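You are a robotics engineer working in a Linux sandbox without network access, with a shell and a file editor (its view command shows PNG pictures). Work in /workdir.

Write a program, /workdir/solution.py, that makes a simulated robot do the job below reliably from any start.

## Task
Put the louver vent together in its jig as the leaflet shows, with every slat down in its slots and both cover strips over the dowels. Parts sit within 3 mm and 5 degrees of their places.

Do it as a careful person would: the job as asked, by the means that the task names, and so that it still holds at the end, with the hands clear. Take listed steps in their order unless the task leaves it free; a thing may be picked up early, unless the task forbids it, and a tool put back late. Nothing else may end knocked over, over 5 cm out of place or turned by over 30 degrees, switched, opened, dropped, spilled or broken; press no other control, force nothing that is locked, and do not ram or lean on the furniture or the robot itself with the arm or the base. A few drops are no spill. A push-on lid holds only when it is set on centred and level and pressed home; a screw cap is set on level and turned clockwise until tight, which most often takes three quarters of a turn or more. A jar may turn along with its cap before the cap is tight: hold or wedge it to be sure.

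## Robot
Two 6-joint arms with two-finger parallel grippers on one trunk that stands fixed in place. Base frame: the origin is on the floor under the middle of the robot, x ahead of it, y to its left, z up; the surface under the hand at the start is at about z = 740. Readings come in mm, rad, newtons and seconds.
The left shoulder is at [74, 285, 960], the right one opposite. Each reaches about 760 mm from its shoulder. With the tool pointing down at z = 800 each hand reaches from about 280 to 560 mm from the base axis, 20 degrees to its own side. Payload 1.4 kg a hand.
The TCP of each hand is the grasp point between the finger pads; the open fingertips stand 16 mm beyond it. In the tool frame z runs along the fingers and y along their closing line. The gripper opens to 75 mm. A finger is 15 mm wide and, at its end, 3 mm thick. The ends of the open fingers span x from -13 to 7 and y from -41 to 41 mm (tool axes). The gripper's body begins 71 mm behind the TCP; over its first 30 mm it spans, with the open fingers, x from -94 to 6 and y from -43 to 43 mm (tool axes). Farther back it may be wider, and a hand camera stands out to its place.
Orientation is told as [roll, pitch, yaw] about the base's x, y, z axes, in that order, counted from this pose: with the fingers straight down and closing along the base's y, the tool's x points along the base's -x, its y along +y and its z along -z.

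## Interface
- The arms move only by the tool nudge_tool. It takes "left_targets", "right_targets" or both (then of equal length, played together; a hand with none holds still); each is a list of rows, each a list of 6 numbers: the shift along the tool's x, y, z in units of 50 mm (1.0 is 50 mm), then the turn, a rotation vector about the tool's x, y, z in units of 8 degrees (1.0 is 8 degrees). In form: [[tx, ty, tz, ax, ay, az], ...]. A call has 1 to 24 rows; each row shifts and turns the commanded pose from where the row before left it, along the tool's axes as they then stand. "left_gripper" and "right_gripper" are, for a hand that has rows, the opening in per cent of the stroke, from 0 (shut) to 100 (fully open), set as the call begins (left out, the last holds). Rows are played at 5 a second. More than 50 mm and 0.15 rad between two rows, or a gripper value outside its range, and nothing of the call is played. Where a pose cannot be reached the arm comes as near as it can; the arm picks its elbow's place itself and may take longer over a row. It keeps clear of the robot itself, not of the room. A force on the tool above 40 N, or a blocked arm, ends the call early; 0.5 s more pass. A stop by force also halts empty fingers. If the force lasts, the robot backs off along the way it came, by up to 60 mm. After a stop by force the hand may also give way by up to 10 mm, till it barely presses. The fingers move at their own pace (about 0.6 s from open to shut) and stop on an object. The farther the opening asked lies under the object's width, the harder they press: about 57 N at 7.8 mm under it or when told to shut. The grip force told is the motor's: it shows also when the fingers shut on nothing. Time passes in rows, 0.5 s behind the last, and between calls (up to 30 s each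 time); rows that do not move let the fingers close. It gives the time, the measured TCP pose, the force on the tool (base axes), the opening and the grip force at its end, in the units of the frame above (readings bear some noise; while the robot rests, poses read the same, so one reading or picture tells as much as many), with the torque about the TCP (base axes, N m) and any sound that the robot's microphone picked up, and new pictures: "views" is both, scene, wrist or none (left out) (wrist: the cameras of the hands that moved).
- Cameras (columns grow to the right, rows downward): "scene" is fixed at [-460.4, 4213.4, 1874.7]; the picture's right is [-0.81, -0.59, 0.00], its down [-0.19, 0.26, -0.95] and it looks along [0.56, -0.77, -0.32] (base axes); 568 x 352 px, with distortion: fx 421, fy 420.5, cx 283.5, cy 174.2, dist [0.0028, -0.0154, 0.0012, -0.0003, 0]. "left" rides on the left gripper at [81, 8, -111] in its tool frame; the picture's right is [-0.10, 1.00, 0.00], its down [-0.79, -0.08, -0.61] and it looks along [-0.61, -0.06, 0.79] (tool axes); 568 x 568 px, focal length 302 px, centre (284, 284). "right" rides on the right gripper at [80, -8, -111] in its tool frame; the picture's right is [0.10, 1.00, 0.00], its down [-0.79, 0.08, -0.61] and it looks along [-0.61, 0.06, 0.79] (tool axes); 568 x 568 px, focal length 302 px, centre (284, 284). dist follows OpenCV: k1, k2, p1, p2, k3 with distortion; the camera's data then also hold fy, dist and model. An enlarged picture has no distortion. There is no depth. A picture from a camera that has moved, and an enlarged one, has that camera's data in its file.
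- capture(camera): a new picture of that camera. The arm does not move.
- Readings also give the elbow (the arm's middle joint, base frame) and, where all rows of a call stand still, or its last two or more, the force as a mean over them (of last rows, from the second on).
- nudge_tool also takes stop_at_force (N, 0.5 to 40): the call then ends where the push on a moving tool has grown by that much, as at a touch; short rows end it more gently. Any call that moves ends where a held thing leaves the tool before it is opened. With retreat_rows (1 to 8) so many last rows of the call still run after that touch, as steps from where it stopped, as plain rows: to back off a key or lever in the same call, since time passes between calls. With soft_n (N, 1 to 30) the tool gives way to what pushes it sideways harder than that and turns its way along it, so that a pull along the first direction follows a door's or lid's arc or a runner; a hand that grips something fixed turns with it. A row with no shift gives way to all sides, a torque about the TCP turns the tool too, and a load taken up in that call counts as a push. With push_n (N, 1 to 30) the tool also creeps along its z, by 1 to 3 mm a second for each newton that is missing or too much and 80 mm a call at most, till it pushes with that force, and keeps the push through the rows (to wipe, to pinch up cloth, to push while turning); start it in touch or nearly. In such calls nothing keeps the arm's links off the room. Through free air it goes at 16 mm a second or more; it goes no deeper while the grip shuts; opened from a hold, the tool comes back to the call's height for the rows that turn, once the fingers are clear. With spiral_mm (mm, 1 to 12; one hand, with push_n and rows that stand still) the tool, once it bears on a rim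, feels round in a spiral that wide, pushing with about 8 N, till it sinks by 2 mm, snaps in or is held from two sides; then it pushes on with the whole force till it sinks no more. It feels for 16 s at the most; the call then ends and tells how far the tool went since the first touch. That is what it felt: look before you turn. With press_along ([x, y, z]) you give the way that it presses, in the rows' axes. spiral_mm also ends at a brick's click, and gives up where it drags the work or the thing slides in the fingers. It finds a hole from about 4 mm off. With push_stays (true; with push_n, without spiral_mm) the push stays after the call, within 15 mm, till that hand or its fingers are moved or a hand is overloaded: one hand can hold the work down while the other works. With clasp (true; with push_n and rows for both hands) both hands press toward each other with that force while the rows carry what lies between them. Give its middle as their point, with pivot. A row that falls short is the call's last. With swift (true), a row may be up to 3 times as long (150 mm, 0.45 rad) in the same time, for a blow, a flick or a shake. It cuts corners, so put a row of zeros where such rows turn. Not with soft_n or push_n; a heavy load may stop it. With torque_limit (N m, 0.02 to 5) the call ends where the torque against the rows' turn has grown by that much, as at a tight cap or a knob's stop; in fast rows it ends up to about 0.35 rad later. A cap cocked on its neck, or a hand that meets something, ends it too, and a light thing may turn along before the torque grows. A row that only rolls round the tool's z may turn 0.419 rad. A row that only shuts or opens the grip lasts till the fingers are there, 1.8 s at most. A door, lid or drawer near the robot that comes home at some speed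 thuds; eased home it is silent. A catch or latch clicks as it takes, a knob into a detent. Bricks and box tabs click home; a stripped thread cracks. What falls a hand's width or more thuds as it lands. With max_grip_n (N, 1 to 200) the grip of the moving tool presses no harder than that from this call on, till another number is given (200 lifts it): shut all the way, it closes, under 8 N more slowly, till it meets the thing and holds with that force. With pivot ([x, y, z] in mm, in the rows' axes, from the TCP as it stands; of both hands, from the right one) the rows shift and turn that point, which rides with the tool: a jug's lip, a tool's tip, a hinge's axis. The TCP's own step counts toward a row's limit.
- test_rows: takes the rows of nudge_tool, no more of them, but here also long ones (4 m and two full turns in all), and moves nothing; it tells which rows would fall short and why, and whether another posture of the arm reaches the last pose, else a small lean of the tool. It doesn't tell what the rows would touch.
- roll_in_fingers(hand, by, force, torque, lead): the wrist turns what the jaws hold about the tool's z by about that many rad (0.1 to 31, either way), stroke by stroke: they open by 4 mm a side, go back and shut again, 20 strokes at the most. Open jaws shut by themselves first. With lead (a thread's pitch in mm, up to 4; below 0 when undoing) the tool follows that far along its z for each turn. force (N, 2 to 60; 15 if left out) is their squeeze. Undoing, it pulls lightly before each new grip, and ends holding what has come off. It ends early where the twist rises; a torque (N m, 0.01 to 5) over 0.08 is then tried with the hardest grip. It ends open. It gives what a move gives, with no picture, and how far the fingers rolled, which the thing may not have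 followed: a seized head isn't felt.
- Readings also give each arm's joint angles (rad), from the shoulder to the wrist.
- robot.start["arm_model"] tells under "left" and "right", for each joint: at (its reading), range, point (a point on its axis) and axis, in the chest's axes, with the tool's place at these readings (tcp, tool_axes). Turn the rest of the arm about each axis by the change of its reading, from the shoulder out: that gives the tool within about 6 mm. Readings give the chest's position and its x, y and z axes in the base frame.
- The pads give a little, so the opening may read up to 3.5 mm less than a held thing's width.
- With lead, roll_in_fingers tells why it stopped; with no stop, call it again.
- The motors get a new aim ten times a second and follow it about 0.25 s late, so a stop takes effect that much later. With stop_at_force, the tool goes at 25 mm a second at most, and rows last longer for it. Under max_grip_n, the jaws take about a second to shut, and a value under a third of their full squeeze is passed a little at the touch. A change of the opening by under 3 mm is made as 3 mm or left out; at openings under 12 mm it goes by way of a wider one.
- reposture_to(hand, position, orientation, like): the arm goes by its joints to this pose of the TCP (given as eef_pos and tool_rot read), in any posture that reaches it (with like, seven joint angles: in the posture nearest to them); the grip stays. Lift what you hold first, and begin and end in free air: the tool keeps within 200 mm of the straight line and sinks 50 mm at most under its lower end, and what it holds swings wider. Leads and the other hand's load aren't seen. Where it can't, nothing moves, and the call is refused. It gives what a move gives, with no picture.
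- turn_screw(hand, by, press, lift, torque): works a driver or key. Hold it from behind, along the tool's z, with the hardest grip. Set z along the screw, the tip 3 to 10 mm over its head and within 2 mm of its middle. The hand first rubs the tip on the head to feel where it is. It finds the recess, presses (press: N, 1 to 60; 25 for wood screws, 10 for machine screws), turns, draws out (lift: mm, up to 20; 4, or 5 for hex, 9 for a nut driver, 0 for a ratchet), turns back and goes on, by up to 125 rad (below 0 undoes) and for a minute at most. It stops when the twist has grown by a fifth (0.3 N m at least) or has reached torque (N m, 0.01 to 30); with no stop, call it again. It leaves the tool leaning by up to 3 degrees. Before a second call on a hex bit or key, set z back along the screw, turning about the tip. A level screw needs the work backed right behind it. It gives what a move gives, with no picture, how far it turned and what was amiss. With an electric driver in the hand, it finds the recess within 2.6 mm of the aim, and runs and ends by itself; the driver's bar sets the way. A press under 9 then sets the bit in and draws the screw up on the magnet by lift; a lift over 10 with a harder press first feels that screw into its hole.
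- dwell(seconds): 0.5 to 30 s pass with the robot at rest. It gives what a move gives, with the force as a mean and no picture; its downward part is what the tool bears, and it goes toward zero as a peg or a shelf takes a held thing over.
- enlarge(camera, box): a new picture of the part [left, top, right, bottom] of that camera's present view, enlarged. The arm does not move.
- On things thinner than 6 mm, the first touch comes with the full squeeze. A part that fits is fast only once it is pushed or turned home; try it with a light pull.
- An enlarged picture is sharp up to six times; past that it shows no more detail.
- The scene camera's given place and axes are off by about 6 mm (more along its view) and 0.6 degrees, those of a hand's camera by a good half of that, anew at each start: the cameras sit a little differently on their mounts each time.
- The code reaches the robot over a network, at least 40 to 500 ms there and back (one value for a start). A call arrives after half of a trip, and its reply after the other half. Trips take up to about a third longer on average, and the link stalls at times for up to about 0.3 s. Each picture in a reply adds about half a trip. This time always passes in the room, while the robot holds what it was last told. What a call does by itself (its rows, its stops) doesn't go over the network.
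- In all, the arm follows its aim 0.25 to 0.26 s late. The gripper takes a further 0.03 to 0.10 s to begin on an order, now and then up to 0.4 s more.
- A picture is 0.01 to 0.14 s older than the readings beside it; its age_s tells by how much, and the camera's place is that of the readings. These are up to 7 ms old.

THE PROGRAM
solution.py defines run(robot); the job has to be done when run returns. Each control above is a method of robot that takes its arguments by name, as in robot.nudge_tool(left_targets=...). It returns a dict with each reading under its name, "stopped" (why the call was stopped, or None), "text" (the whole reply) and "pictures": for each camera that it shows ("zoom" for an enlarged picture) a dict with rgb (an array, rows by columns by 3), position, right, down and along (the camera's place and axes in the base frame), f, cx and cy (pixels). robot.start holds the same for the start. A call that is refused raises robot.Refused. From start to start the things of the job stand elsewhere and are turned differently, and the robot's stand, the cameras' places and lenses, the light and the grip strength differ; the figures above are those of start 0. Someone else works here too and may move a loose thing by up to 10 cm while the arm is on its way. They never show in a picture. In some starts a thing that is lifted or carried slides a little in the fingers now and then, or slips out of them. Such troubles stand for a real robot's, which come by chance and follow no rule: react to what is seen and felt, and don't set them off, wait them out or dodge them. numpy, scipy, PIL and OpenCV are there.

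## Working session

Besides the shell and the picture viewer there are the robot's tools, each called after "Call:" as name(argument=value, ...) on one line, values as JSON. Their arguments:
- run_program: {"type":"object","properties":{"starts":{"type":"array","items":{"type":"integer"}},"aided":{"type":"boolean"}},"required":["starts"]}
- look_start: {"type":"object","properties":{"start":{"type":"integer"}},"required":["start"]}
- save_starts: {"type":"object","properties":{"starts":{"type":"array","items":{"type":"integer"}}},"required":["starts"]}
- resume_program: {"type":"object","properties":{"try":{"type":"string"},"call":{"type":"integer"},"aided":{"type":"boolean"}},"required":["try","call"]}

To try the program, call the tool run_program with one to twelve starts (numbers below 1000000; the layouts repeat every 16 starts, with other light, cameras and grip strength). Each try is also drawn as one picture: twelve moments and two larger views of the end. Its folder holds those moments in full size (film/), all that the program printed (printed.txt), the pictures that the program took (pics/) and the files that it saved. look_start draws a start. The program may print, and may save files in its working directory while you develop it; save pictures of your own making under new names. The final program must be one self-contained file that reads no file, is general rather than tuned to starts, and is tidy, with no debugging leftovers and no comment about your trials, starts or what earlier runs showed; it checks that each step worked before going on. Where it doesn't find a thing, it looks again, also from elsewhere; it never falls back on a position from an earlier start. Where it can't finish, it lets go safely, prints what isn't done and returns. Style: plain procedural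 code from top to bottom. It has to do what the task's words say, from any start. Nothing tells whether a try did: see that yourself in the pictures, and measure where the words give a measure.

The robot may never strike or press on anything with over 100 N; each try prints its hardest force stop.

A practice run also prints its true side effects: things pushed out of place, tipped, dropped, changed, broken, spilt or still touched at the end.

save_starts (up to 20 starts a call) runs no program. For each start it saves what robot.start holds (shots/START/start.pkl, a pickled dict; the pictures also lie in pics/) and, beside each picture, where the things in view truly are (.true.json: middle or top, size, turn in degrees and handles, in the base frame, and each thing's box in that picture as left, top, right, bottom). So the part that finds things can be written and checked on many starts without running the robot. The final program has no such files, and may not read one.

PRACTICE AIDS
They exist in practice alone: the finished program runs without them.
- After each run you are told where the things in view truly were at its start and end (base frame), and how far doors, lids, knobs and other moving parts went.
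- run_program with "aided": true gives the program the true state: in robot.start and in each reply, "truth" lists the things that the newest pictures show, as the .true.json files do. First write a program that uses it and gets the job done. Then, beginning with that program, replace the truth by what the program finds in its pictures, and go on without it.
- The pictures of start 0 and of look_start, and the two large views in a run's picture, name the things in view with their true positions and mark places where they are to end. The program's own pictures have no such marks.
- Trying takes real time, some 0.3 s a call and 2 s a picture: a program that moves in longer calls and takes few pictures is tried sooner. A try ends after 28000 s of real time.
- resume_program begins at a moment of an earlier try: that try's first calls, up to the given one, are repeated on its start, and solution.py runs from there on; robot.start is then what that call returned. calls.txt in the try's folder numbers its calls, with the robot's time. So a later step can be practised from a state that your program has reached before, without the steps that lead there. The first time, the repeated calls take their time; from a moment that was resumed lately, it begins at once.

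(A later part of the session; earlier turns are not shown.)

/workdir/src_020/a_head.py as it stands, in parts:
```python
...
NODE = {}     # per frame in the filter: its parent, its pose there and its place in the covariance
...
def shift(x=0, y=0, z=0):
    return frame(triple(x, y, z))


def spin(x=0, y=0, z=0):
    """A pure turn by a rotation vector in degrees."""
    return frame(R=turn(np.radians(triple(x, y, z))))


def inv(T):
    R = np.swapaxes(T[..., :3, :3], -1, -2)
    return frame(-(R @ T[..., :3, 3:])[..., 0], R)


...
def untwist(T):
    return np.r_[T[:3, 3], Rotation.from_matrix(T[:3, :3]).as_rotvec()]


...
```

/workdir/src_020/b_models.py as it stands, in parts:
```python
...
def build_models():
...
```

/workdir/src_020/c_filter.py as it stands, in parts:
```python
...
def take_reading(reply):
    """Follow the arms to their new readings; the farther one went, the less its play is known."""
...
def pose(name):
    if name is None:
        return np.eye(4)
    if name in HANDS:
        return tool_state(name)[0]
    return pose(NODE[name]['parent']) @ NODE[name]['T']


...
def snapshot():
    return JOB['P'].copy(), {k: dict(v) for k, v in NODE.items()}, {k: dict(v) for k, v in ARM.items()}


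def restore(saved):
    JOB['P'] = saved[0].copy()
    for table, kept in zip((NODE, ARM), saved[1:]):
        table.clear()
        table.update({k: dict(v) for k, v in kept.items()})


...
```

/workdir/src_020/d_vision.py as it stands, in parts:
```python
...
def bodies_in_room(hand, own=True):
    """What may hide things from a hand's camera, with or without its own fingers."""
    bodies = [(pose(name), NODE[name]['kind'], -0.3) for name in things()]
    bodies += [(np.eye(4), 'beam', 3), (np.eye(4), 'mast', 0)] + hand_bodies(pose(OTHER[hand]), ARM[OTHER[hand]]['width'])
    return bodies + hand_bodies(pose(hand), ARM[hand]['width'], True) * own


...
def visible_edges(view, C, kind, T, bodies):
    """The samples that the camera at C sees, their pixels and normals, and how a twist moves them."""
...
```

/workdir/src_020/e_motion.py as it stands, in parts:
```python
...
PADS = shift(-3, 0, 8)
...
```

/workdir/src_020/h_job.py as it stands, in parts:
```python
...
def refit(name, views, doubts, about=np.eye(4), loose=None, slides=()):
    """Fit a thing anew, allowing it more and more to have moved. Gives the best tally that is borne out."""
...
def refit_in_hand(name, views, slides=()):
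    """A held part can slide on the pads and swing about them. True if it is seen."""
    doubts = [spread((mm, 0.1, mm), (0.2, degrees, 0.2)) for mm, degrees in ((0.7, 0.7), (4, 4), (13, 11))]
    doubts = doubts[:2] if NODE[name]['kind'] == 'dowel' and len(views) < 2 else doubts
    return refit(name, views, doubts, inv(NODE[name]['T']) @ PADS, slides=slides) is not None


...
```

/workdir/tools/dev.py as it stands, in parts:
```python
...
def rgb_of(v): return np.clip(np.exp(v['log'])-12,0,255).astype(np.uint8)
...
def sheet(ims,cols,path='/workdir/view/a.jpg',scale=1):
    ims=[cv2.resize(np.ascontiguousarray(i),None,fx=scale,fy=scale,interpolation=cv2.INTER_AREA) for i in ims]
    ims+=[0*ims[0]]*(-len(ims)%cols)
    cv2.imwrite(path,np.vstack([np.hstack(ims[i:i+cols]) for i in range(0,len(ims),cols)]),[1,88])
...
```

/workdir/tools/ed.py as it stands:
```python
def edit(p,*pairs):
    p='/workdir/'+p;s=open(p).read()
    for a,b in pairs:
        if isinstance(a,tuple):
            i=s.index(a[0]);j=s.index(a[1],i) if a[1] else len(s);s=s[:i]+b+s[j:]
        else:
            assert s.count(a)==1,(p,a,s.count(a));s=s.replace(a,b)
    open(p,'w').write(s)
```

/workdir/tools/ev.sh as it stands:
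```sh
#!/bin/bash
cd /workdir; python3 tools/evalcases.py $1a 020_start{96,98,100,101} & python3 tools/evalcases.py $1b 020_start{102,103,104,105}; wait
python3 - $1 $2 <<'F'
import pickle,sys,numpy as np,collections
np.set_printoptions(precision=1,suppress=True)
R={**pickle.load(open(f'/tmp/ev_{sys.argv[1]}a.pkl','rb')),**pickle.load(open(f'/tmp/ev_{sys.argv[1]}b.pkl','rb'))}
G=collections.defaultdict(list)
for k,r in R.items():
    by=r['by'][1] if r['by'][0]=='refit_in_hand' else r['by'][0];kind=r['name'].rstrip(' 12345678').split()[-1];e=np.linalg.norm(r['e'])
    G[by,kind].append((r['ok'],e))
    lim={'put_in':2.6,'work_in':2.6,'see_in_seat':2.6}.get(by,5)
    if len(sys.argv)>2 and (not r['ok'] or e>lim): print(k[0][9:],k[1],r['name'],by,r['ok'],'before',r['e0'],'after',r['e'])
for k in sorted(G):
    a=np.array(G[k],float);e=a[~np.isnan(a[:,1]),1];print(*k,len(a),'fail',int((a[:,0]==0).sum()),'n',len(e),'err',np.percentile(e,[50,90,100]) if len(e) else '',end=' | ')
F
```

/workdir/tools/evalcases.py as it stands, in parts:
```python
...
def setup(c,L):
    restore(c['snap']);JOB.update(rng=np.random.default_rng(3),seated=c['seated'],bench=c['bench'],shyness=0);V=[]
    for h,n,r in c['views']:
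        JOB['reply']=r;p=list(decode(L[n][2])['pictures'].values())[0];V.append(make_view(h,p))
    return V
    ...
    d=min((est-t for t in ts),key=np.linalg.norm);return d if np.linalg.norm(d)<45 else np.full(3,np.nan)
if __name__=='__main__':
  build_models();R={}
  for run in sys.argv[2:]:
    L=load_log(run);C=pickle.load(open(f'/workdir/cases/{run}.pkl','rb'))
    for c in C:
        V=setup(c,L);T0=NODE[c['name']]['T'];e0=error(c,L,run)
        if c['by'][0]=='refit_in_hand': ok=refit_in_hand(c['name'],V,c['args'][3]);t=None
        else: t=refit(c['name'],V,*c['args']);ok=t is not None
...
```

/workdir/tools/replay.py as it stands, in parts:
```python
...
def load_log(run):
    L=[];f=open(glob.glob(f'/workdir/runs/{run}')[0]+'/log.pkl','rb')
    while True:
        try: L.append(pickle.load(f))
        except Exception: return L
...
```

```bash
cd /workdir; cat > tools/showcase.py <<'E'
# showcase.py cols size RUNNO:CALL...  (red: before, green: after)
src=open('/workdir/tools/evalcases.py').read().split("if __name__")[0];exec(src)
build_models();ims=[]
for a in sys.argv[3:]:
    s,n=a.split(':');run=f'020_start{s}';L=load_log(run);c=[c for c in pickle.load(open(f'/workdir/cases/{run}.pkl','rb')) if c['views'][-1][1]==int(n)][0]
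    V=setup(c,L);name=c['name'];kind=NODE[name]['kind']
    def dots(v): take_reading(v['reply']);return visible_edges(v,pose(v['hand']+' camera'),kind,pose(name),bodies_in_room(v['hand']))[1]
    sv=snapshot();D0=[dots(v) for v in V];restore(sv)
    _m=measure_all
    def measure_all(v,names=None):
        r=_m(v,names);print('   ',r[name].round().astype(int).ravel(),untwist(inv(sv[1][name]['T'])@NODE[name]['T'])*[1,1,1,57,57,57]);return r
    print(a,name,c['by'])
    refit_in_hand(name,V,c['args'][3]) if c['by'][0]=='refit_in_hand' else refit(name,V,*c['args'])
    measure_all=_m
    for v,d0 in zip(V,D0):
        d1=dots(v);P=np.vstack([d0,d1,[(284,200)]*(len(d0)+len(d1)==0)][:2+(len(d0)+len(d1)==0)]);side=min(max(np.ptp(P,axis=0).max()+60,120),568);c0=np.clip((P.min(0)+P.max(0)-side)/2,0,568-side);k=int(sys.argv[2])/side
        im=cv2.warpAffine((255*(rgb_of(v)[...,::-1]/255.)**.8).astype(np.uint8),np.array([[k,0,-k*c0[0]],[0,k,-k*c0[1]]]),(int(sys.argv[2]),)*2,flags=cv2.INTER_CUBIC)
        for d,col in((d0,(0,0,255)),(d1,(0,255,0))):
            for p in (d-c0)*k: cv2.circle(im,tuple((p*16).astype(int).tolist()),26,col,-1,cv2.LINE_AA,4)
        im=np.ascontiguousarray(im[::-1,::-1]);cv2.putText(im,a,(4,18),0,.6,(0,255,255),2);ims.append(im)
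sheet(ims,int(sys.argv[1]))
E
python3 tools/showcase.py 4 420 100:507 100:518 96:704 105:475 96:323 98:916 100:217 96:291
```

```text
100:507 slat 8 ['refit_in_hand', 'take', 'fill']
    [23 33  2  4] [-2.53  0.16 -0.09 -0.71  0.71  0.08]
    [27 31  2  4] [-4.43  0.14  0.32 -0.77  4.2  -0.06]
    [27 32  2  4] [-5.2   0.12 -1.52 -0.8   6.84 -0.11]
100:518 slat 8 ['refit_in_hand', 'put_in', 'fill']
    [28 32  4  4] [-1.08  0.26 -0.3  -0.13  2.22  0.08]
    [ 1  5  8 23] [-1.08  0.26 -0.3  -0.13  2.22  0.08]
    [28 31  4  4] [-1.28  0.22  0.15 -0.15  2.12  0.05]
    [ 1  5  8 23] [-1.28  0.22  0.15 -0.15  2.12  0.05]
    [28 31  4  4] [-1.26  0.23  0.07 -0.14  2.16  0.06]
    [ 1  5  7 22] [-1.26  0.23  0.07 -0.14  2.16  0.06]
    [15 25  2  2] [30.84  0.16 -2.11  0.1   4.82 -0.13]
    [ 2 10  0  8] [30.84  0.16 -2.11  0.1   4.82 -0.13]
    [19 26  0  0] [-28.18   0.27  -0.1   -0.2    3.02   0.21]
    [ 3  8 11 16] [-17.33   0.36   0.81  -0.12  -0.11   0.3 ]
    [11 19  0  4] [52.34  0.14 -7.91 -0.02 -3.96 -0.2 ]
    [ 4 17  1  3] [52.34  0.14 -7.91 -0.02 -3.96 -0.2 ]
    [20 27  0  0] [-55.7    0.28   2.53  -0.19   0.72   0.31]
    [ 5 16  0  0] [-55.7    0.28   2.53  -0.19   0.72   0.31]
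    [0 0 0 0] [84.  0. -0.  0.  0.  0.]
    [ 7 18  0  0] [84.  0. -0.  0.  0.  0.]
    [21 27  0  0] [-84.42   0.18   5.09  -0.29   2.14   0.33]
    [ 6 16  0  0] [-84.42   0.18   5.09  -0.29   2.14   0.33]
96:704 slat 6 ['refit_in_hand', 'work_in', 'put_in']
    [26 30  0  0] [ 0.3   0.01 -0.05  0.09 -1.31 -0.03]
    [26 30  0  0] [-1.43  0.01 -0.11  0.09 -1.37 -0.02]
    [25 28  3  5] [-9.22 -0.02 -0.33  0.1  -1.4  -0.02]
105:475 slat 8 ['refit_in_hand', 'take', 'fill']
    [18 25  0  0] [ 0.04 -0.03 -0.37 -0.07 -0.18 -0.07]
    [18 25  0  0] [ 0.3   0.01 -1.62 -0.25 -1.25 -0.13]
    [23 26  0  0] [-1.41 -0.19  5.42  1.05  5.74  0.32]
96:323 dowel 1 ['see_in_seat', 'check_seat', 'fill']
    [ 8 10  0  5] [ 0.88  0.43  0.47  0.   -0.08  0.46]
    [12 15  0  0] [ 1.12 -0.35  0.38  0.01 -0.02 -0.44]
    [7 8 3 5] [-3.27  0.06  0.48  0.    0.07  0.47]
    [10 12  0  0] [-3.89  0.76  0.58  0.06 -0.37  1.96]
    [7 8 3 5] [-3.8   0.49  0.62  0.02  0.09  2.07]
    [11 13  0  0] [-3.93  0.36  0.5   0.17 -0.63  3.09]
98:916 strip 1 ['refit_in_hand', 'put_in', 'fill']
    [33 49  0  0] [-0.57 -0.15  0.43 -0.14  0.09 -0.07]
    [55 91  2 24] [-5.77 -0.04  1.61 -0.42 -0.24 -0.01]
    [33 49  0  0] [-2.65 -0.13  0.78 -0.12 -0.06 -0.05]
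    [54 92  2 24] [-6.93 -0.05  1.93 -0.43 -0.25  0.  ]
    [33 49  0  0] [-4.78 -0.11  1.01 -0.1  -0.26 -0.03]
    [53 92  3 24] [-8.87 -0.06  2.09 -0.42 -0.35 -0.02]
    [26 30  0  0] [29.13 -0.07  2.01 -0.   -0.86  0.06]
    [53 93  9 20] [22.16 -0.08  2.17 -0.56 -0.31 -0.02]
    [28 44  0  0] [-10.05  -0.1    1.62   0.05  -1.14  -0.  ]
    [53 91  2 24] [-8.62 -0.12  2.29 -0.51 -0.43 -0.09]
    [26 33  0  3] [53.84 -0.06  2.25 -0.01 -0.9   0.08]
    [44 90  1 14] [53.8  -0.07  2.4  -0.45 -0.31 -0.01]
    [31 44  0  0] [-30.92  -0.1    1.12   0.01  -0.79  -0.04]
    [53 93  1 23] [-30.36  -0.1    1.85  -0.7   -0.43  -0.08]
    [26 37  1 18] [81.96 -0.02  2.8   0.15 -0.73  0.04]
    [41 79  0  7] [81.83 -0.07  2.61 -0.63 -0.24 -0.02]
    [11 27  2  5] [-84.  -0.   0.   0.   0.   0.]
    [39 62  1 18] [-109.88    0.03    2.29   -0.71   -0.15   -0.03]
100:217 rail 2 ['refit_in_hand', 'put_in', 'fill']
    [31 59  0  0] [ 1.9  -0.26  7.02  0.04 -3.04 -0.52]
    [10 73  8 24] [ 1.9  -0.26  7.02  0.04 -3.04 -0.52]
    [28 50  0  0] [  6.28  -0.04 -14.24   0.23   8.78  -0.28]
    [15 69  6 20] [  6.28  -0.04 -14.24   0.23   8.78  -0.28]
    [28 51  0  0] [  6.3   -0.05 -13.85   0.21   8.53  -0.28]
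    [14 69  5 21] [  6.3   -0.05 -13.85   0.21   8.53  -0.28]
    [30 49  0  0] [ 28.9    0.07 -17.97   0.26   8.83  -0.04]
    [ 6 64  1 15] [ 28.9    0.07 -17.97   0.26   8.83  -0.04]
    [25 53  0  0] [-24.24   0.05 -12.02   0.02   7.6   -0.12]
    [12 79  1 12] [-24.24   0.05 -12.02   0.02   7.6   -0.12]
    [17 28  0  0] [ 61.68   0.09 -22.73   0.23   8.71   0.27]
    [ 9 76  0  8] [ 61.68   0.09 -22.73   0.23   8.71   0.27]
    [23 54  1  2] [-56.   0.   0.   0.   0.   0.]
    [16 58  1  7] [-56.   0.   0.   0.   0.   0.]
    [15 28  0  0] [ 88.67   0.05 -27.76   0.17   9.13  -0.38]
    [12 88  2 16] [ 88.67   0.05 -27.76   0.17   9.13  -0.38]
    [17 45  1  3] [-84.   0.  -0.   0.   0.   0.]
    [10 43  2  7] [-84.   0.  -0.   0.   0.   0.]
96:291 dowel 1 ['refit_in_hand', 'take', 'fill']
    [ 6 16  0  1] [0. 0. 0. 0. 0. 0.]
    [11 19  1  1] [-6.71 -0.13 -0.67  0.    1.26  0.34]
```

View /workdir/view/a.jpg

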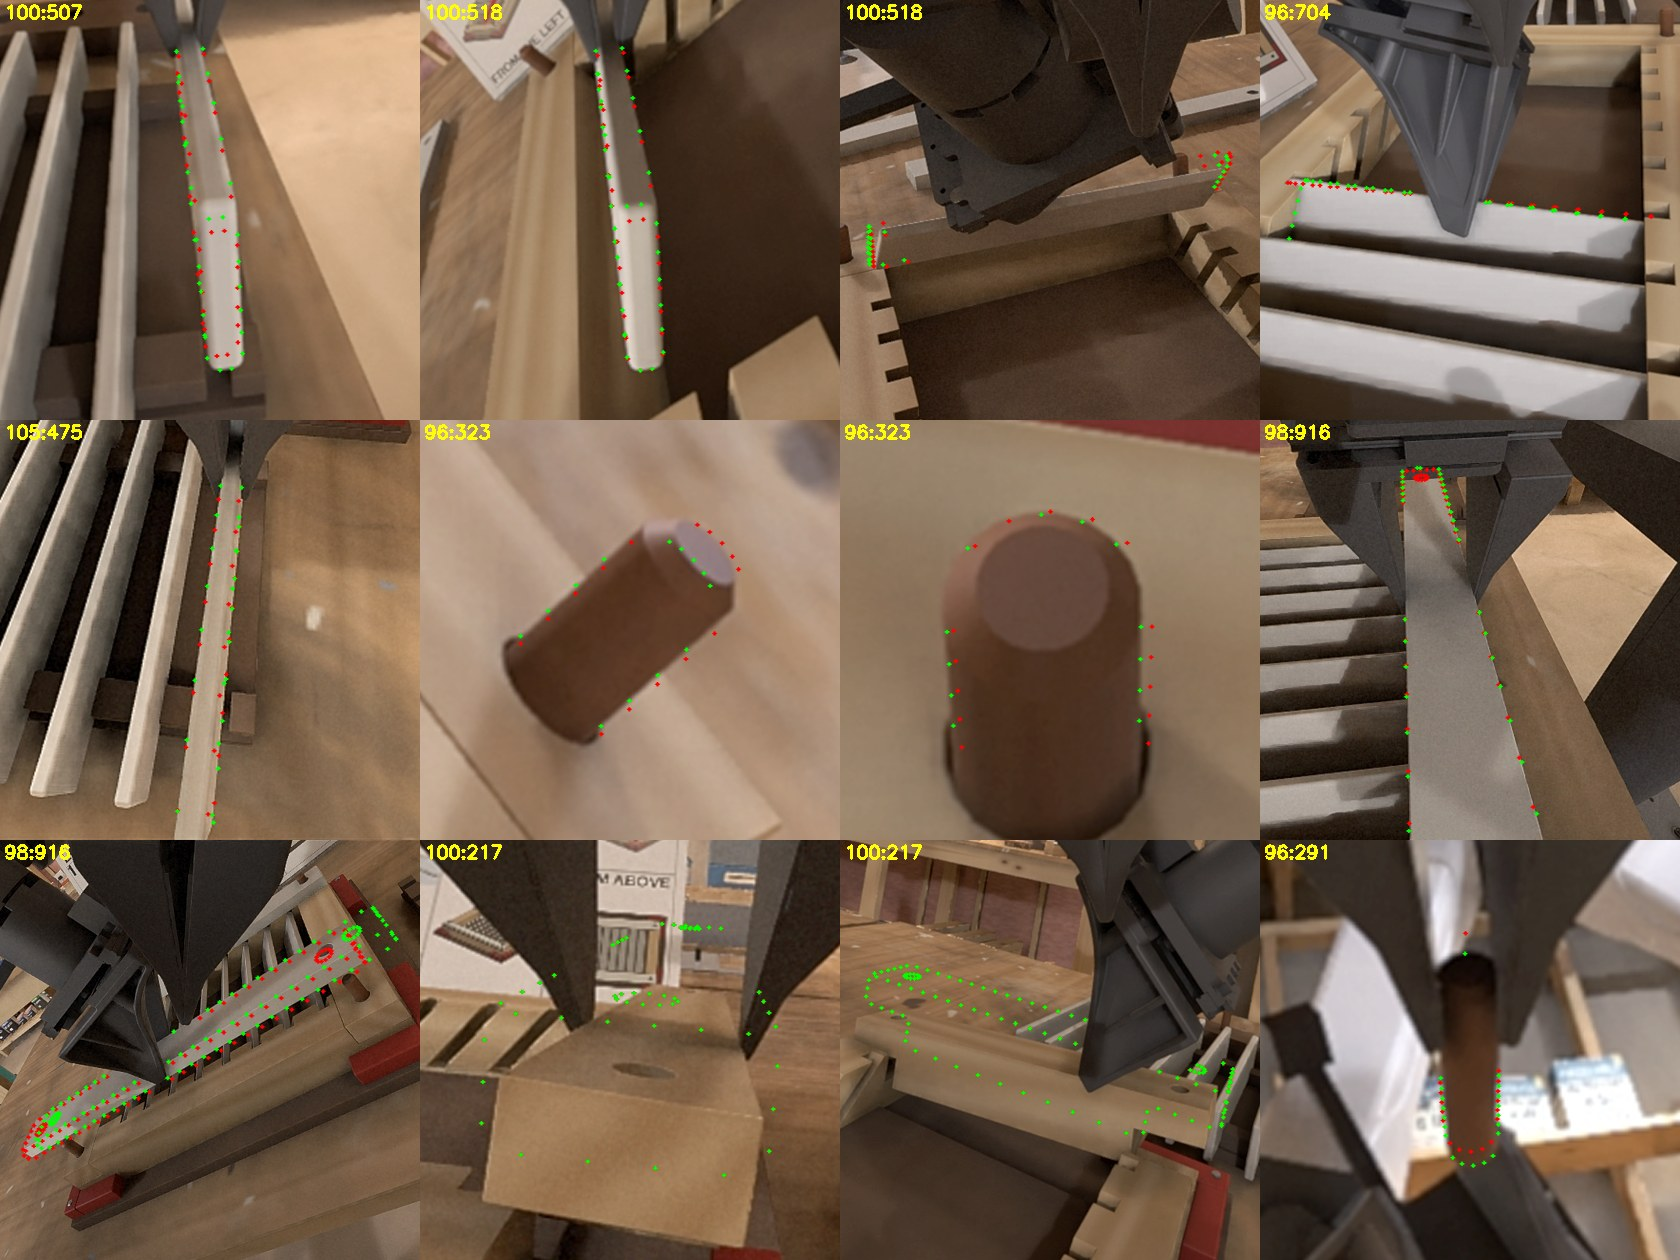

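```bash
cd /workdir; python3 - <<'E'
exec(open('/workdir/tools/ed.py').read())
edit('tools/evalcases.py',("""V=setup(c,L);T0=""","""V=setup(c,L)
        if os.environ.get('SLIDE'):
            if c['by'][1] not in('put_in','check_seat'): continue
            if c['by'][1]=='put_in':
                T1=NODE[c['name']]['T'];a=G.uniform(-1,1,3)*(8,12,4)*(0.6 if 'dowel' in c['name'] else 1);NODE[c['name']]['T']=PADS@shift(a[0],0,a[1])@spin(y=a[2])@inv(PADS)@T1
            else: NODE[c['name']]['T']=NODE[c['name']]['T']@c['args'][1]@shift(z=G.uniform(3,7))@inv(c['args'][1])
        if os.environ.get('FLIP') and c['by'][1]=='put_in': V=V[::-1]
        T0="""),("build_models();R={}","build_models();R={};G=np.random.default_rng(0)"))
edit('tools/ev.sh',("print(*k,len(a),'fail',int((a[:,0]==0).sum()),'n',len(e),'err',np.percentile(e,[50,90,100]) if len(e) else '',end=' | ')","print(k[0][:5],k[1],f'{len(a)} f{int((a[:,0]==0).sum())} b{(e>(2.6 if k[0] in (\"put_in\",\"work_in\",\"see_in_seat\") else 5)).sum()} {np.median(e):.1f}',end=' | ')"),("\nF\n","\nprint()\nF\n"))
E
tools/ev.sh a; SLIDE=1 tools/ev.sh a; echo flip; FLIP=1 tools/ev.sh a | cut -c1-150;  FLIP=1 SLIDE=1 tools/ev.sh a | cut -c1-150
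```

```text
put_i dowel 27 f0 b0 0.6 | put_i rail 14 f1 b1 0.6 | put_i slat 58 f1 b5 0.8 | put_i stile 15 f0 b0 0.6 | put_i strip 16 f1 b3 0.8 | see_i dowel 27 f0 b3 0.9 | see_i rail 11 f0 b0 0.7 | see_i slat 54 f0 b2 1.0 | see_i stile 14 f0 b0 0.7 | see_i strip 12 f0 b0 0.5 | still dowel 73 f17 b5 2.0 | still rail 21 f2 b0 1.0 | still slat 90 f1 b0 1.2 | still stile 21 f0 b0 0.6 | still strip 18 f0 b1 0.8 | take dowel 38 f2 b4 2.0 | take rail 17 f1 b1 1.8 | take slat 55 f0 b7 1.7 | take stile 15 f0 b0 1.4 | take strip 13 f0 b1 1.2 | work_ rail 11 f0 b0 0.6 | work_ slat 55 f0 b1 1.0 | work_ stile 14 f0 b0 0.8 | work_ strip 12 f0 b0 0.7 | 
put_i dowel 27 f0 b2 0.9 | put_i rail 14 f2 b3 0.7 | put_i slat 58 f4 b10 0.9 | put_i stile 15 f0 b0 0.6 | put_i strip 16 f1 b1 0.8 | see_i dowel 27 f0 b4 1.2 | see_i rail 11 f0 b0 0.7 | see_i slat 54 f0 b14 1.3 | see_i stile 14 f0 b0 0.7 | see_i strip 12 f0 b0 0.7 | 
flip
put_i dowel 27 f0 b0 0.6 | put_i rail 14 f0 b0 0.6 | put_i slat 58 f0 b1 0.8 | put_i stile 15 f0 b0 0.6 | put_i strip 16 f0 b0 0.8 | see_i dowel 27 f0
put_i dowel 27 f0 b2 0.8 | put_i rail 14 f1 b1 0.6 | put_i slat 58 f0 b2 0.8 | put_i stile 15 f0 b0 0.6 | put_i strip 16 f0 b2 0.9 | see_i dowel 27 f0
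```

```bash
cd /workdir && ls && wc -l src/*.py && cat src/e_motion.py src/f_views.py
```

```text
__pycache__
cases
pics
runs
shots
solution.py
src
src_020
start0
tools
view
  210 src/a_head.py
  168 src/b_models.py
  145 src/c_filter.py
  507 src/d_vision.py
  269 src/e_motion.py
  134 src/f_views.py
  219 src/g_grasps.py
  397 src/h_job.py
 2049 total


# ---------------------------------------------------------------- keeping clear
# An arm is a set of balls, rows of centre and radius, and what it holds is a set of points.

JOINT_MM = np.array([450, 400, 300, 200, 170, 130])    # about how far each joint moves the hand per rad


def finger_balls(width):
    rows = []
    for z in (14.5, 10, 5, -1, -8, -16, -25, -35, -46):
        back, thick = (np.interp(-z, -FINGER[:, 0], FINGER[:, k]) for k in (1, 2))
        r = max(thick, 3) / 2
        rows += [(x, side * (width / 2 + r), z, r) for x in np.linspace(back + r, FINGER_FRONT - r, 4) for side in (-1, 1)]
    return np.array(rows)


def balls(hand, a, width, load=None):
    """The arm's balls in the room at the joint readings a; load is a kind and its pose in the hand."""
    T, points, axes = true_pose(hand, a)
    own = [finger_balls(width), PALM_BALLS]
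    if load:
        edges = MODEL[load[0]]['edges']
        own.append(np.pad(put(load[1], edges[::len(edges) // 90 + 1, :3]), ((0, 0), (0, 1))))
    own = np.vstack(own)
    shoulder, elbow, bend, wrist = (points[..., k, :] for k in (1, 2, 3, 4))
    links = [p + t * (q - p) for p, q in ((shoulder, elbow), (elbow, bend)) for t in np.linspace(0, 1, 5)]
    links += [wrist + t * axes[..., 4, :] for t in (-45, 0, 45)]
    centres = np.concatenate([np.stack(links, -2), put(T, own[:, :3])], -2)
    radii = np.broadcast_to(np.r_[np.full(len(links), 48.0), own[:, 3]], centres.shape[:-1])
    return np.concatenate([centres, radii[..., None]], -1)


def load_of(hand):
    name = ARM[hand]['holds']
    return (NODE[name]['kind'], NODE[name]['T']) if name else None


def present_balls(hand, loaded=True):
    return balls(hand, ARM[hand]['angles'], ARM[hand]['width'], load_of(hand) if loaded else None)


def obstacles(but=()):
    names = [n for n in things() if n not in but and NODE[n]['parent'] not in HANDS]
    return [(pose(n), NODE[n]['kind']) for n in names] + [(np.eye(4), 'mast')]


def clearance(arm, bodies, others=None):
    """The least distance of each set of balls from the table, the bodies and the other balls."""
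    flat = arm.reshape(-1, 4)
    least = flat[:, 2] - TABLE
    for T, kind in bodies:
        model = MODEL[kind]
        local = (flat[:, :3] - T[:3, 3]) @ T[:3, :3]
        x, y, z = (np.abs(local) - model['half']).T
        near = np.flatnonzero(np.maximum(np.maximum(x, y), z) - flat[:, 3] < 45)
        planes = model['solids'].transpose(1, 0, 2)
        outside = (planes[..., :3] @ local[near].T + planes[..., 3:]).max(0).min(0)
        least[near] = np.minimum(least[near], outside)
    if others is not None:
        near = np.flatnonzero((np.abs(flat[:, :3] - others[:, :3].mean(0)) < np.ptp(others[:, :3], axis=0) + 140).all(1))
        least[near] = np.minimum(least[near], (cdist(flat[near, :3], others[:, :3]) - others[:, 3]).min(1))
    return (least - flat[:, 3]).reshape(arm.shape[:-1]).min(-1)


def over_bench(points):
    """How far points lie inside the part of the bench on which the things were found."""
    return -(points[..., :2] @ JOB['bench'][:, :2].T + JOB['bench'][:, 2]).max(-1)


def postures_between(hand, start, goal, wide, count=300):
    """Random postures near the way between two; in half of them the tool keeps the tilt of the nearer end."""
    rng = JOB['rng']
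    along = np.clip(rng.uniform(-0.25, 1.25, (count, 1)), 0, 1)
    T, end = (true_pose(hand, start + t * (goal - start))[0] for t in (along, np.round(along)))
    M = T @ inv(end)
    yaw = np.degrees(np.arctan2(M[:, 1, 0] - M[:, 0, 1], M[:, 0, 0] + M[:, 1, 1]))
    T[::2, :3, :3] = (spin(z=yaw) @ end)[::2, :3, :3]
    T[:, :3, 3] += rng.normal((0, 0, 50), 45, (count, 3)) * (wide, wide, min(wide + 0.3, 1.3))
    a, room = solve(hand, T @ spin(*rng.normal(0, (6, 6, 12), (count, 3)).T * wide))
    return a[room > 0]


def find_path(hand, goal, width, margin):
    """Joint readings to pass through on a free way to the goal, or None."""
    start = ARM[hand]['angles']
    bodies, others, load = obstacles(), present_balls(OTHER[hand]), load_of(hand)

    def distances(a):
        arms = balls(hand, a, width, load)
        apart = [clearance(arms, bodies, others), clearance(arms, []) - 50, own_room(hand, a) + margin - 5]
        if load:
            apart += [over_bench((true_pose(hand, a)[0] @ load[1])[:, :3, 3]),
                      clearance(arms[:, arms[0, :, 3] == 0], [(np.eye(4), 'beam')])]
        return np.array(apart).T

    def spare(a):
        """Near the two ends of the way the arm may be as close to things, and as low, as it is there."""
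        from_ends = np.linalg.norm((a[:, None] - (start, goal)) * JOINT_MM, axis=2)
        return (distances(a) - np.minimum((at_ends - 3 + from_ends[..., None] / 7).min(1), margin)).min(1)

    def free(a, b):
        return spare(np.linspace(a, b, int(np.linalg.norm((a - b) * JOINT_MM) / 18) + 3)).min() > 0

    nodes = np.array([start, goal])
    at_ends = distances(nodes)
    if free(start, goal):
        return nodes
    for wide in (0.4, 1, 1.6, 2.5):
        nodes = np.vstack([nodes, postures_between(hand, start, goal, wide)])
        room = spare(nodes)
        nodes, room = nodes[room > 0], np.minimum(room[room > 0], 25)
        apart = cdist(nodes * JOINT_MM, nodes * JOINT_MM) + 1
        height = np.maximum(true_pose(hand, nodes)[0][:, 2, 3] - TABLE - 100, 0)
        costs = apart * (1 + apart / (4 * (room + room[:, None]) + 120) + (height + height[:, None]) / 300)
        checked = np.zeros(costs.shape, bool)
        for _ in range(60):
            before, way = dijkstra(costs, indices=1, return_predecessors=True)[1], [0]
            while way[-1] > 1 or len(way) == 1:
                way.append(before[way[-1]])
            if way[-1] < 0:
                break
            for i, j in zip(way, way[1:]):
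                if not checked[i, j] and not free(nodes[i], nodes[j]):
                    costs[i, j] = costs[j, i] = 0
                checked[i, j] = True
            if costs[way[:-1], way[1:]].all():
                for k in way[1:-1]:
                    if free(nodes[way[way.index(k) - 1]], nodes[way[way.index(k) + 1]]):
                        way.remove(k)
                return nodes[way]
    return None


# ---------------------------------------------------------------- moving
# The joints are soft and stick. A wobble that dies away leaves them in the middle of their
# friction, and what then remains between command and reading is kept as the arm's bias.

class Setback(Exception):
    """A step did not work out; the part is looked at and planned for afresh."""


class DeadEnd(Exception):
    """The job cannot go on."""


PADS = shift(-3, 0, 8)
WOBBLE = np.radians([0.6, 1, -1.3, 1, 0.9, 0.9])    # at each joint, a good deal more than its friction holds


def command_for(hand, a):
    T, bias = forward(hand, a)[0], ARM[hand]['bias']
    return frame(T[..., :3, 3] + bias[:3], turn(bias[3:]) @ T[..., :3, :3])


def within_range(hand, a, spare):
    low = ARM[hand]['low'].copy()
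    low[2] = 0.1 + spare
    return np.clip(a, low + spare, ARM[hand]['high'] - spare)


def within_reach(hand, T):
    return true_pose(hand, within_range(hand, solve(hand, T)[0], 0.08))[0]


def play(hand, commands, width=None, **options):
    """Send poses to an arm, each drawn back to within its reach. False if it did not get through."""
    arm = ARM[hand]
    commands = forward(hand, within_range(hand, angles(hand, np.array(commands))[0], 0.02))[0]
    if width is not None:
        options[hand + '_gripper'] = float(np.clip(100 * width / STROKE, 0, 100))
    while len(commands):
        rows = []
        while len(commands) and len(rows) < 24:
            row = untwist(inv(arm['command']) @ commands[0]) / spread(50, 8)
            size = max(np.linalg.norm(row[:3]), np.linalg.norm(row[3:]), 0.98) / 0.98
            rows.append((row / size).tolist())
            arm['command'] = arm['command'] @ twist(row / size * spread(50, 8))
            commands = commands[int(size == 1):]
        reply = JOB['robot'].nudge_tool(**{hand + '_targets': rows}, **options)
        take_reading(reply)
        if reply['stopped'] or 'out of reach' in reply['text']:
            arm['command'] = arm['read']
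            JOB['shyness'] += 3 * ("robot's body" in reply['text'])
            return False
    return True


def between(A, B, mm):
    """Poses along the straight way from A to B, at most mm apart at a hand's length from the tool."""
    far, degrees = gap(A, B)
    count = int(max(far, 3 * degrees) / mm) + 1
    return A @ twist(untwist(inv(A) @ B) * np.arange(1, count + 1)[:, None] / count)


def aims(hand, T, push):
    """Joint aims so far beyond the true pose T that the pads press there with this force, and the
    strain of it: from 1 on the robot would call the arm blocked or keep it from its own body."""
    a = solve(hand, T)[0]
    there, points, axes = forward(hand, a)
    beyond = (np.cross((T @ PADS)[..., None, :3, 3] - points, push) * axes).sum(-1) / 1000 / STIFFNESS
    far = np.linalg.norm((forward(hand, a + beyond)[0] - there)[..., :3, 3], axis=-1)
    near = np.minimum(own_room(hand, a), 0) - own_room(hand, a + beyond)
    return a + beyond, np.max([far / 215, np.abs(beyond).max(-1) / 0.36, 1 + near / 30], 0)


def glide(hand, poses, mm=10, jiggle=0, shake=0, push=(0, 0, 0)):
    """Take the tool straight through true poses by mm a row, jiggling on the way and wobbling at the end.

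    With push, the pads press with that force on the way, or with as much of it as the arm can give."""
    commands = [ARM[hand]['command']]
    for T in poses:
        options = (aims(hand, T, np.multiply(push, share)) for share in np.linspace(1, 0, 21))
        a = next(a for a, strain in options if strain <= 1)
        commands.extend(between(commands[-1], command_for(hand, a), mm))
    fading = np.linspace(max(shake, jiggle), 0, 2 + int(11 * max(shake, jiggle)))
    sizes = np.r_[np.full(len(commands) - 1, jiggle), fading]
    a = angles(hand, np.array(commands[1:] + commands[-1:] * len(fading)))[0]
    if not play(hand, forward(hand, a + np.outer(sizes * (-1) ** np.arange(len(a)), WOBBLE))[0]):
        raise Setback('the arm was stopped')


def settle(hand, T, mm=10, within=1.0):
    """Bring the tool to rest at a true pose in free air."""
    arm = ARM[hand]
    for count in range(4):
        glide(hand, [T], mm, shake=1)
        turned = Rotation.from_matrix(arm['command'][:3, :3] @ arm['read'][:3, :3].T).as_rotvec()
        bias = np.r_[(arm['command'] - arm['read'])[:3, 3], turned]
        arm['bias'] = arm['bias'] + (bias - arm['bias']) * (0.6 if count else 1)
        far, degrees = gap(pose(hand), T)
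        if far < within * (1 + count / 4) and degrees < 0.4 * within:
            break


def set_grip(hand, width):
    play(hand, [ARM[hand]['command']] * 5, width)


def park(hand):
    """Fold an arm and swing it out to its side, as far as there is room."""
    swing = np.array([60, 45, 30, 10, 80]) * np.sign(ARM[hand]['base'][1])
    T = frame(ARM[hand]['base'] + 965 * UP) @ spin(z=swing) @ shift(x=235) @ spin(y=185)
    T = T[np.argmax(clearance(balls(hand, solve(hand, T)[0], STROKE, load_of(hand)), obstacles()) > 30)]
    if gap(pose(hand), T)[0] > 30:
        go(hand, T, first=False)


def go(hand, T, width=None, first=True):
    """Take the tool through free air to a true pose. An empty arm that is in the way makes room."""
    arm, other = ARM[hand], OTHER[hand]
    goal = solve(hand, within_reach(hand, T))[0]
    widest = max(arm['width'], width or 0)
    crowded = clearance(balls(hand, goal, widest, load_of(hand)), [], present_balls(other)) < 30
    can_park = first and not ARM[other]['holds']
    way = None if crowded and can_park else find_path(hand, goal, widest, 20)
    if way is None and can_park:
        park(other)
        return go(hand, T, width, False)
    way = find_path(hand, goal, widest, 10) if way is None else way
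    if way is None:
        raise Setback('there is no free way')
    along = np.r_[0, np.cumsum(np.linalg.norm(np.diff(way, axis=0) * JOINT_MM, axis=1) + 1e-6)]
    count = int(along[-1] / (20 if arm['holds'] else 28)) + 4
    pace = np.minimum(np.minimum(np.arange(count), np.arange(count)[::-1]) + 1, 4)
    marks = np.cumsum(pace) / pace.sum() * along[-1]
    a = np.array([np.interp(marks, along, column) for column in way.T]).T
    if not play(hand, command_for(hand, np.vstack([a, a[-1:], a[-1:]])), width):
        raise Setback('the arm was stopped')


# ---------------------------------------------------------------- looking

SURVEY = {    # tool positions and their roll, pitch and yaw in degrees; together they show the whole bench
    'left': [(310, 100, 960, 0, 0, 0), (450, 130, 935, 0, -5, -10), (420, 170, 940, 0, 10, 55),
             (440, 330, 950, 0, 5, -65), (450, 380, 940, 0, 5, 60), (390, 470, 940, 0, 0, 20), (310, 420, 965, 0, 5, 0)],
    'right': [(310, -30, 950, 0, -3, 20), (430, -150, 935, 0, 5, 85), (440, -380, 940, 0, 10, 75),
              (480, -260, 935, 0, -5, 0), (415, -300, 940, 0, 10, -55), (285, -270, 960, 0, 10, 0)]}


def take_view(hand):
    take_reading(JOB['robot'].dwell(seconds=0.5))
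    return make_view(hand, JOB['robot'].capture(camera=hand)['pictures'][hand])


def close_view(view, points):
    """The same view enlarged round these points, where that gains much."""
    seen = put(inv(pose(view['hand'] + ' camera')), points)
    pixels, size = project(view, seen[in_picture(view, seen)]), len(view['log'])
    side = max(np.ptp(pixels, axis=0).max() + 50, size / 4) if len(pixels) else size
    if side > 0.6 * size:
        return []
    corner = np.clip((pixels.min(0) + pixels.max(0) - side) / 2, 0, size - side).astype(int)
    reply = JOB['robot'].enlarge(camera=view['hand'], box=[*corner.tolist(), *(corner + int(side)).tolist()])
    return [make_view(view['hand'], reply['pictures']['zoom'])]


def marks(name, T=None):
    """Some points on the edges of a thing, in the room."""
    edges = MODEL[NODE[name]['kind']]['edges']
    return put(pose(name) if T is None else T, edges[::len(edges) // 40 + 1, :3])


def choose_view(hand, targets, shun=()):
    """The free tool pose from which the camera sees these sets of points best, away from some places."""
    rng, count, mount = JOB['rng'], 12000, NODE[hand + ' camera']['T']
    everything = np.vstack(targets)
    middle = (everything.min(0) + everything.max(0)) / 2
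    C = (frame(middle) @ spin(z=rng.uniform(-180, 180, count)) @ spin(x=rng.uniform(115, 180, count))
         @ spin(z=rng.normal(0, 25, count)) @ shift(z=-rng.uniform(170, 520, count))
         @ spin(rng.uniform(-30, 0, count), rng.normal(0, 12, count)))
    a, room = solve(hand, C @ inv(mount))
    a = np.vstack([ARM[hand]['angles'], a[room > 2]])
    T = true_pose(hand, a)[0]
    C, lens = T @ mount, dict(f=302, centre=284, log=range(568), horizon=0.25)
    seen = [put(inv(C), points) for points in targets]
    inside = [in_picture(lens, points, 25) for points in seen]
    score = np.mean([2 * np.log(shown.mean(1) + 0.05) - np.log(np.maximum(np.linalg.norm(points, axis=2).mean(1), 220))
                     for points, shown in zip(seen, inside)], 0)
    score -= np.linalg.norm((a - a[0]) * JOINT_MM, axis=1) / 5000
    for eye in shun:
        score -= np.exp(-np.linalg.norm(C[:, :3, 3] - eye, axis=1) / 120)
    ranked, free, others = np.argsort(-score), [], present_balls(OTHER[hand])
    while len(ranked) and len(free) < 120:
        batch, ranked = ranked[:300], ranked[300:]
        arms = balls(hand, a[batch], ARM[hand]['width'])
        free.extend(batch[(clearance(arms, obstacles()) > 28) & (clearance(arms, [], others) > 50)])
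    if not free:
        raise Setback('there is no free view')
    bodies = bodies_in_room(hand, own=False) + [(frame(ball[:3]), 'link', 0) for ball in others[2:13]]
    cuts = np.cumsum([len(points) for points in targets])[:-1]
    for k in free:
        clear = np.split(~hidden(C[k, :3, 3], everything, bodies + hand_bodies(T[k], 0, True)), cuts)
        score[k] += np.mean([2 * np.log((open_ & shown[k]).mean() + 0.05) for open_, shown in zip(clear, inside)])
    return T[max(free, key=lambda k: score[k])]


def view_of(hand, targets, shun=()):
    go(hand, choose_view(hand, targets, shun), 0)
    return take_view(hand)


def neighbours(name, view):
    """Fit what lies round a thing, which fixes the camera's place."""
    names = [n for n in things() if n not in (name, 'leaflet', 'comb', 'block')]
    register(view, [n for n in names if NODE[n]['kind'] != 'dowel' and NODE[n]['parent'] not in HANDS])
    measure_all(view, names)


def survey_views(hand):
    views = []
    for x, y, z, *turns in SURVEY[hand]:
        go(hand, frame((x, y, z), Rotation.from_euler('xyz', turns, degrees=True).as_matrix()) @ spin(y=180), 0)
        views.append(take_view(hand))
    return views


def survey():
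    """Look over the whole bench with both hands and find the things."""
    views = {hand: survey_views(hand) for hand in HANDS}
    for hand in HANDS:
        if not any(sight_jig(view) for view in views[hand]):
            raise Setback('the jig was not found')
    views = views['left'] + views['right']
    for view in views:
        measure_all(view)
    list_things()
    stiles = ['near stile', 'far stile']
    for names in (['comb'], stiles, stiles, ['strip 1'], ['strip 2'], ['rail 1'], ['rail 2'], ['block'], ['leaflet']):
        find([name for name in names if not known(name)], views, least=0.35)
    JOB['bench'] = ConvexHull(np.vstack([marks(name) for name in things()])[:, :2]).equations
    take_reading(JOB['robot'].dwell(seconds=0.5))


def ways_to_lie(name):
    """The turns and the floors in which a thing may have come to rest."""
    kind = NODE[name]['kind']
    if kind in ('comb', 'block', 'leaflet'):
        return [(np.eye(4), TABLE)]
    rolls = {'slat': [90], 'dowel': [0], 'strip': [0]}.get(kind, [0, 90, 180, 270])
    return [(spin(x=roll), TABLE + floor) for roll in rolls for floor in (0, BOARD + PAD[2], BOARD + 38)]


def search(name):
    """Look for a lost thing round its last place, from several sides, and then all over the bench."""
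    last, views, eyes = pose(name)[:3, 3], [], []
    area = triple(*grid(*np.linspace(-1, 1, 5)[None].repeat(2, 0), 0)) * (MODEL[NODE[name]['kind']]['half'][0] / 2 + 90)
    area = area + (*last[:2], TABLE + 70)
    hands = sorted((h for h in HANDS if not ARM[h]['holds']), key=lambda h: np.linalg.norm(ARM[h]['base'] - last))
    for count, least in enumerate((None, 0.6, 0.55, 0.4)):
        if count < 3:
            fresh = [view_of(hands[0], [area], eyes)]
            eyes.append(pose(hands[0] + ' camera')[:3, 3])
        else:
            fresh = [view for hand in hands for view in survey_views(hand)]
        for view in fresh:
            neighbours(name, view)
        views += fresh
        found = least and find([name], views, ways_to_lie(name), least)
        take_reading(fresh[-1]['reply'])
        if found:
            return
    raise DeadEnd(f'the {name} was not found')
```

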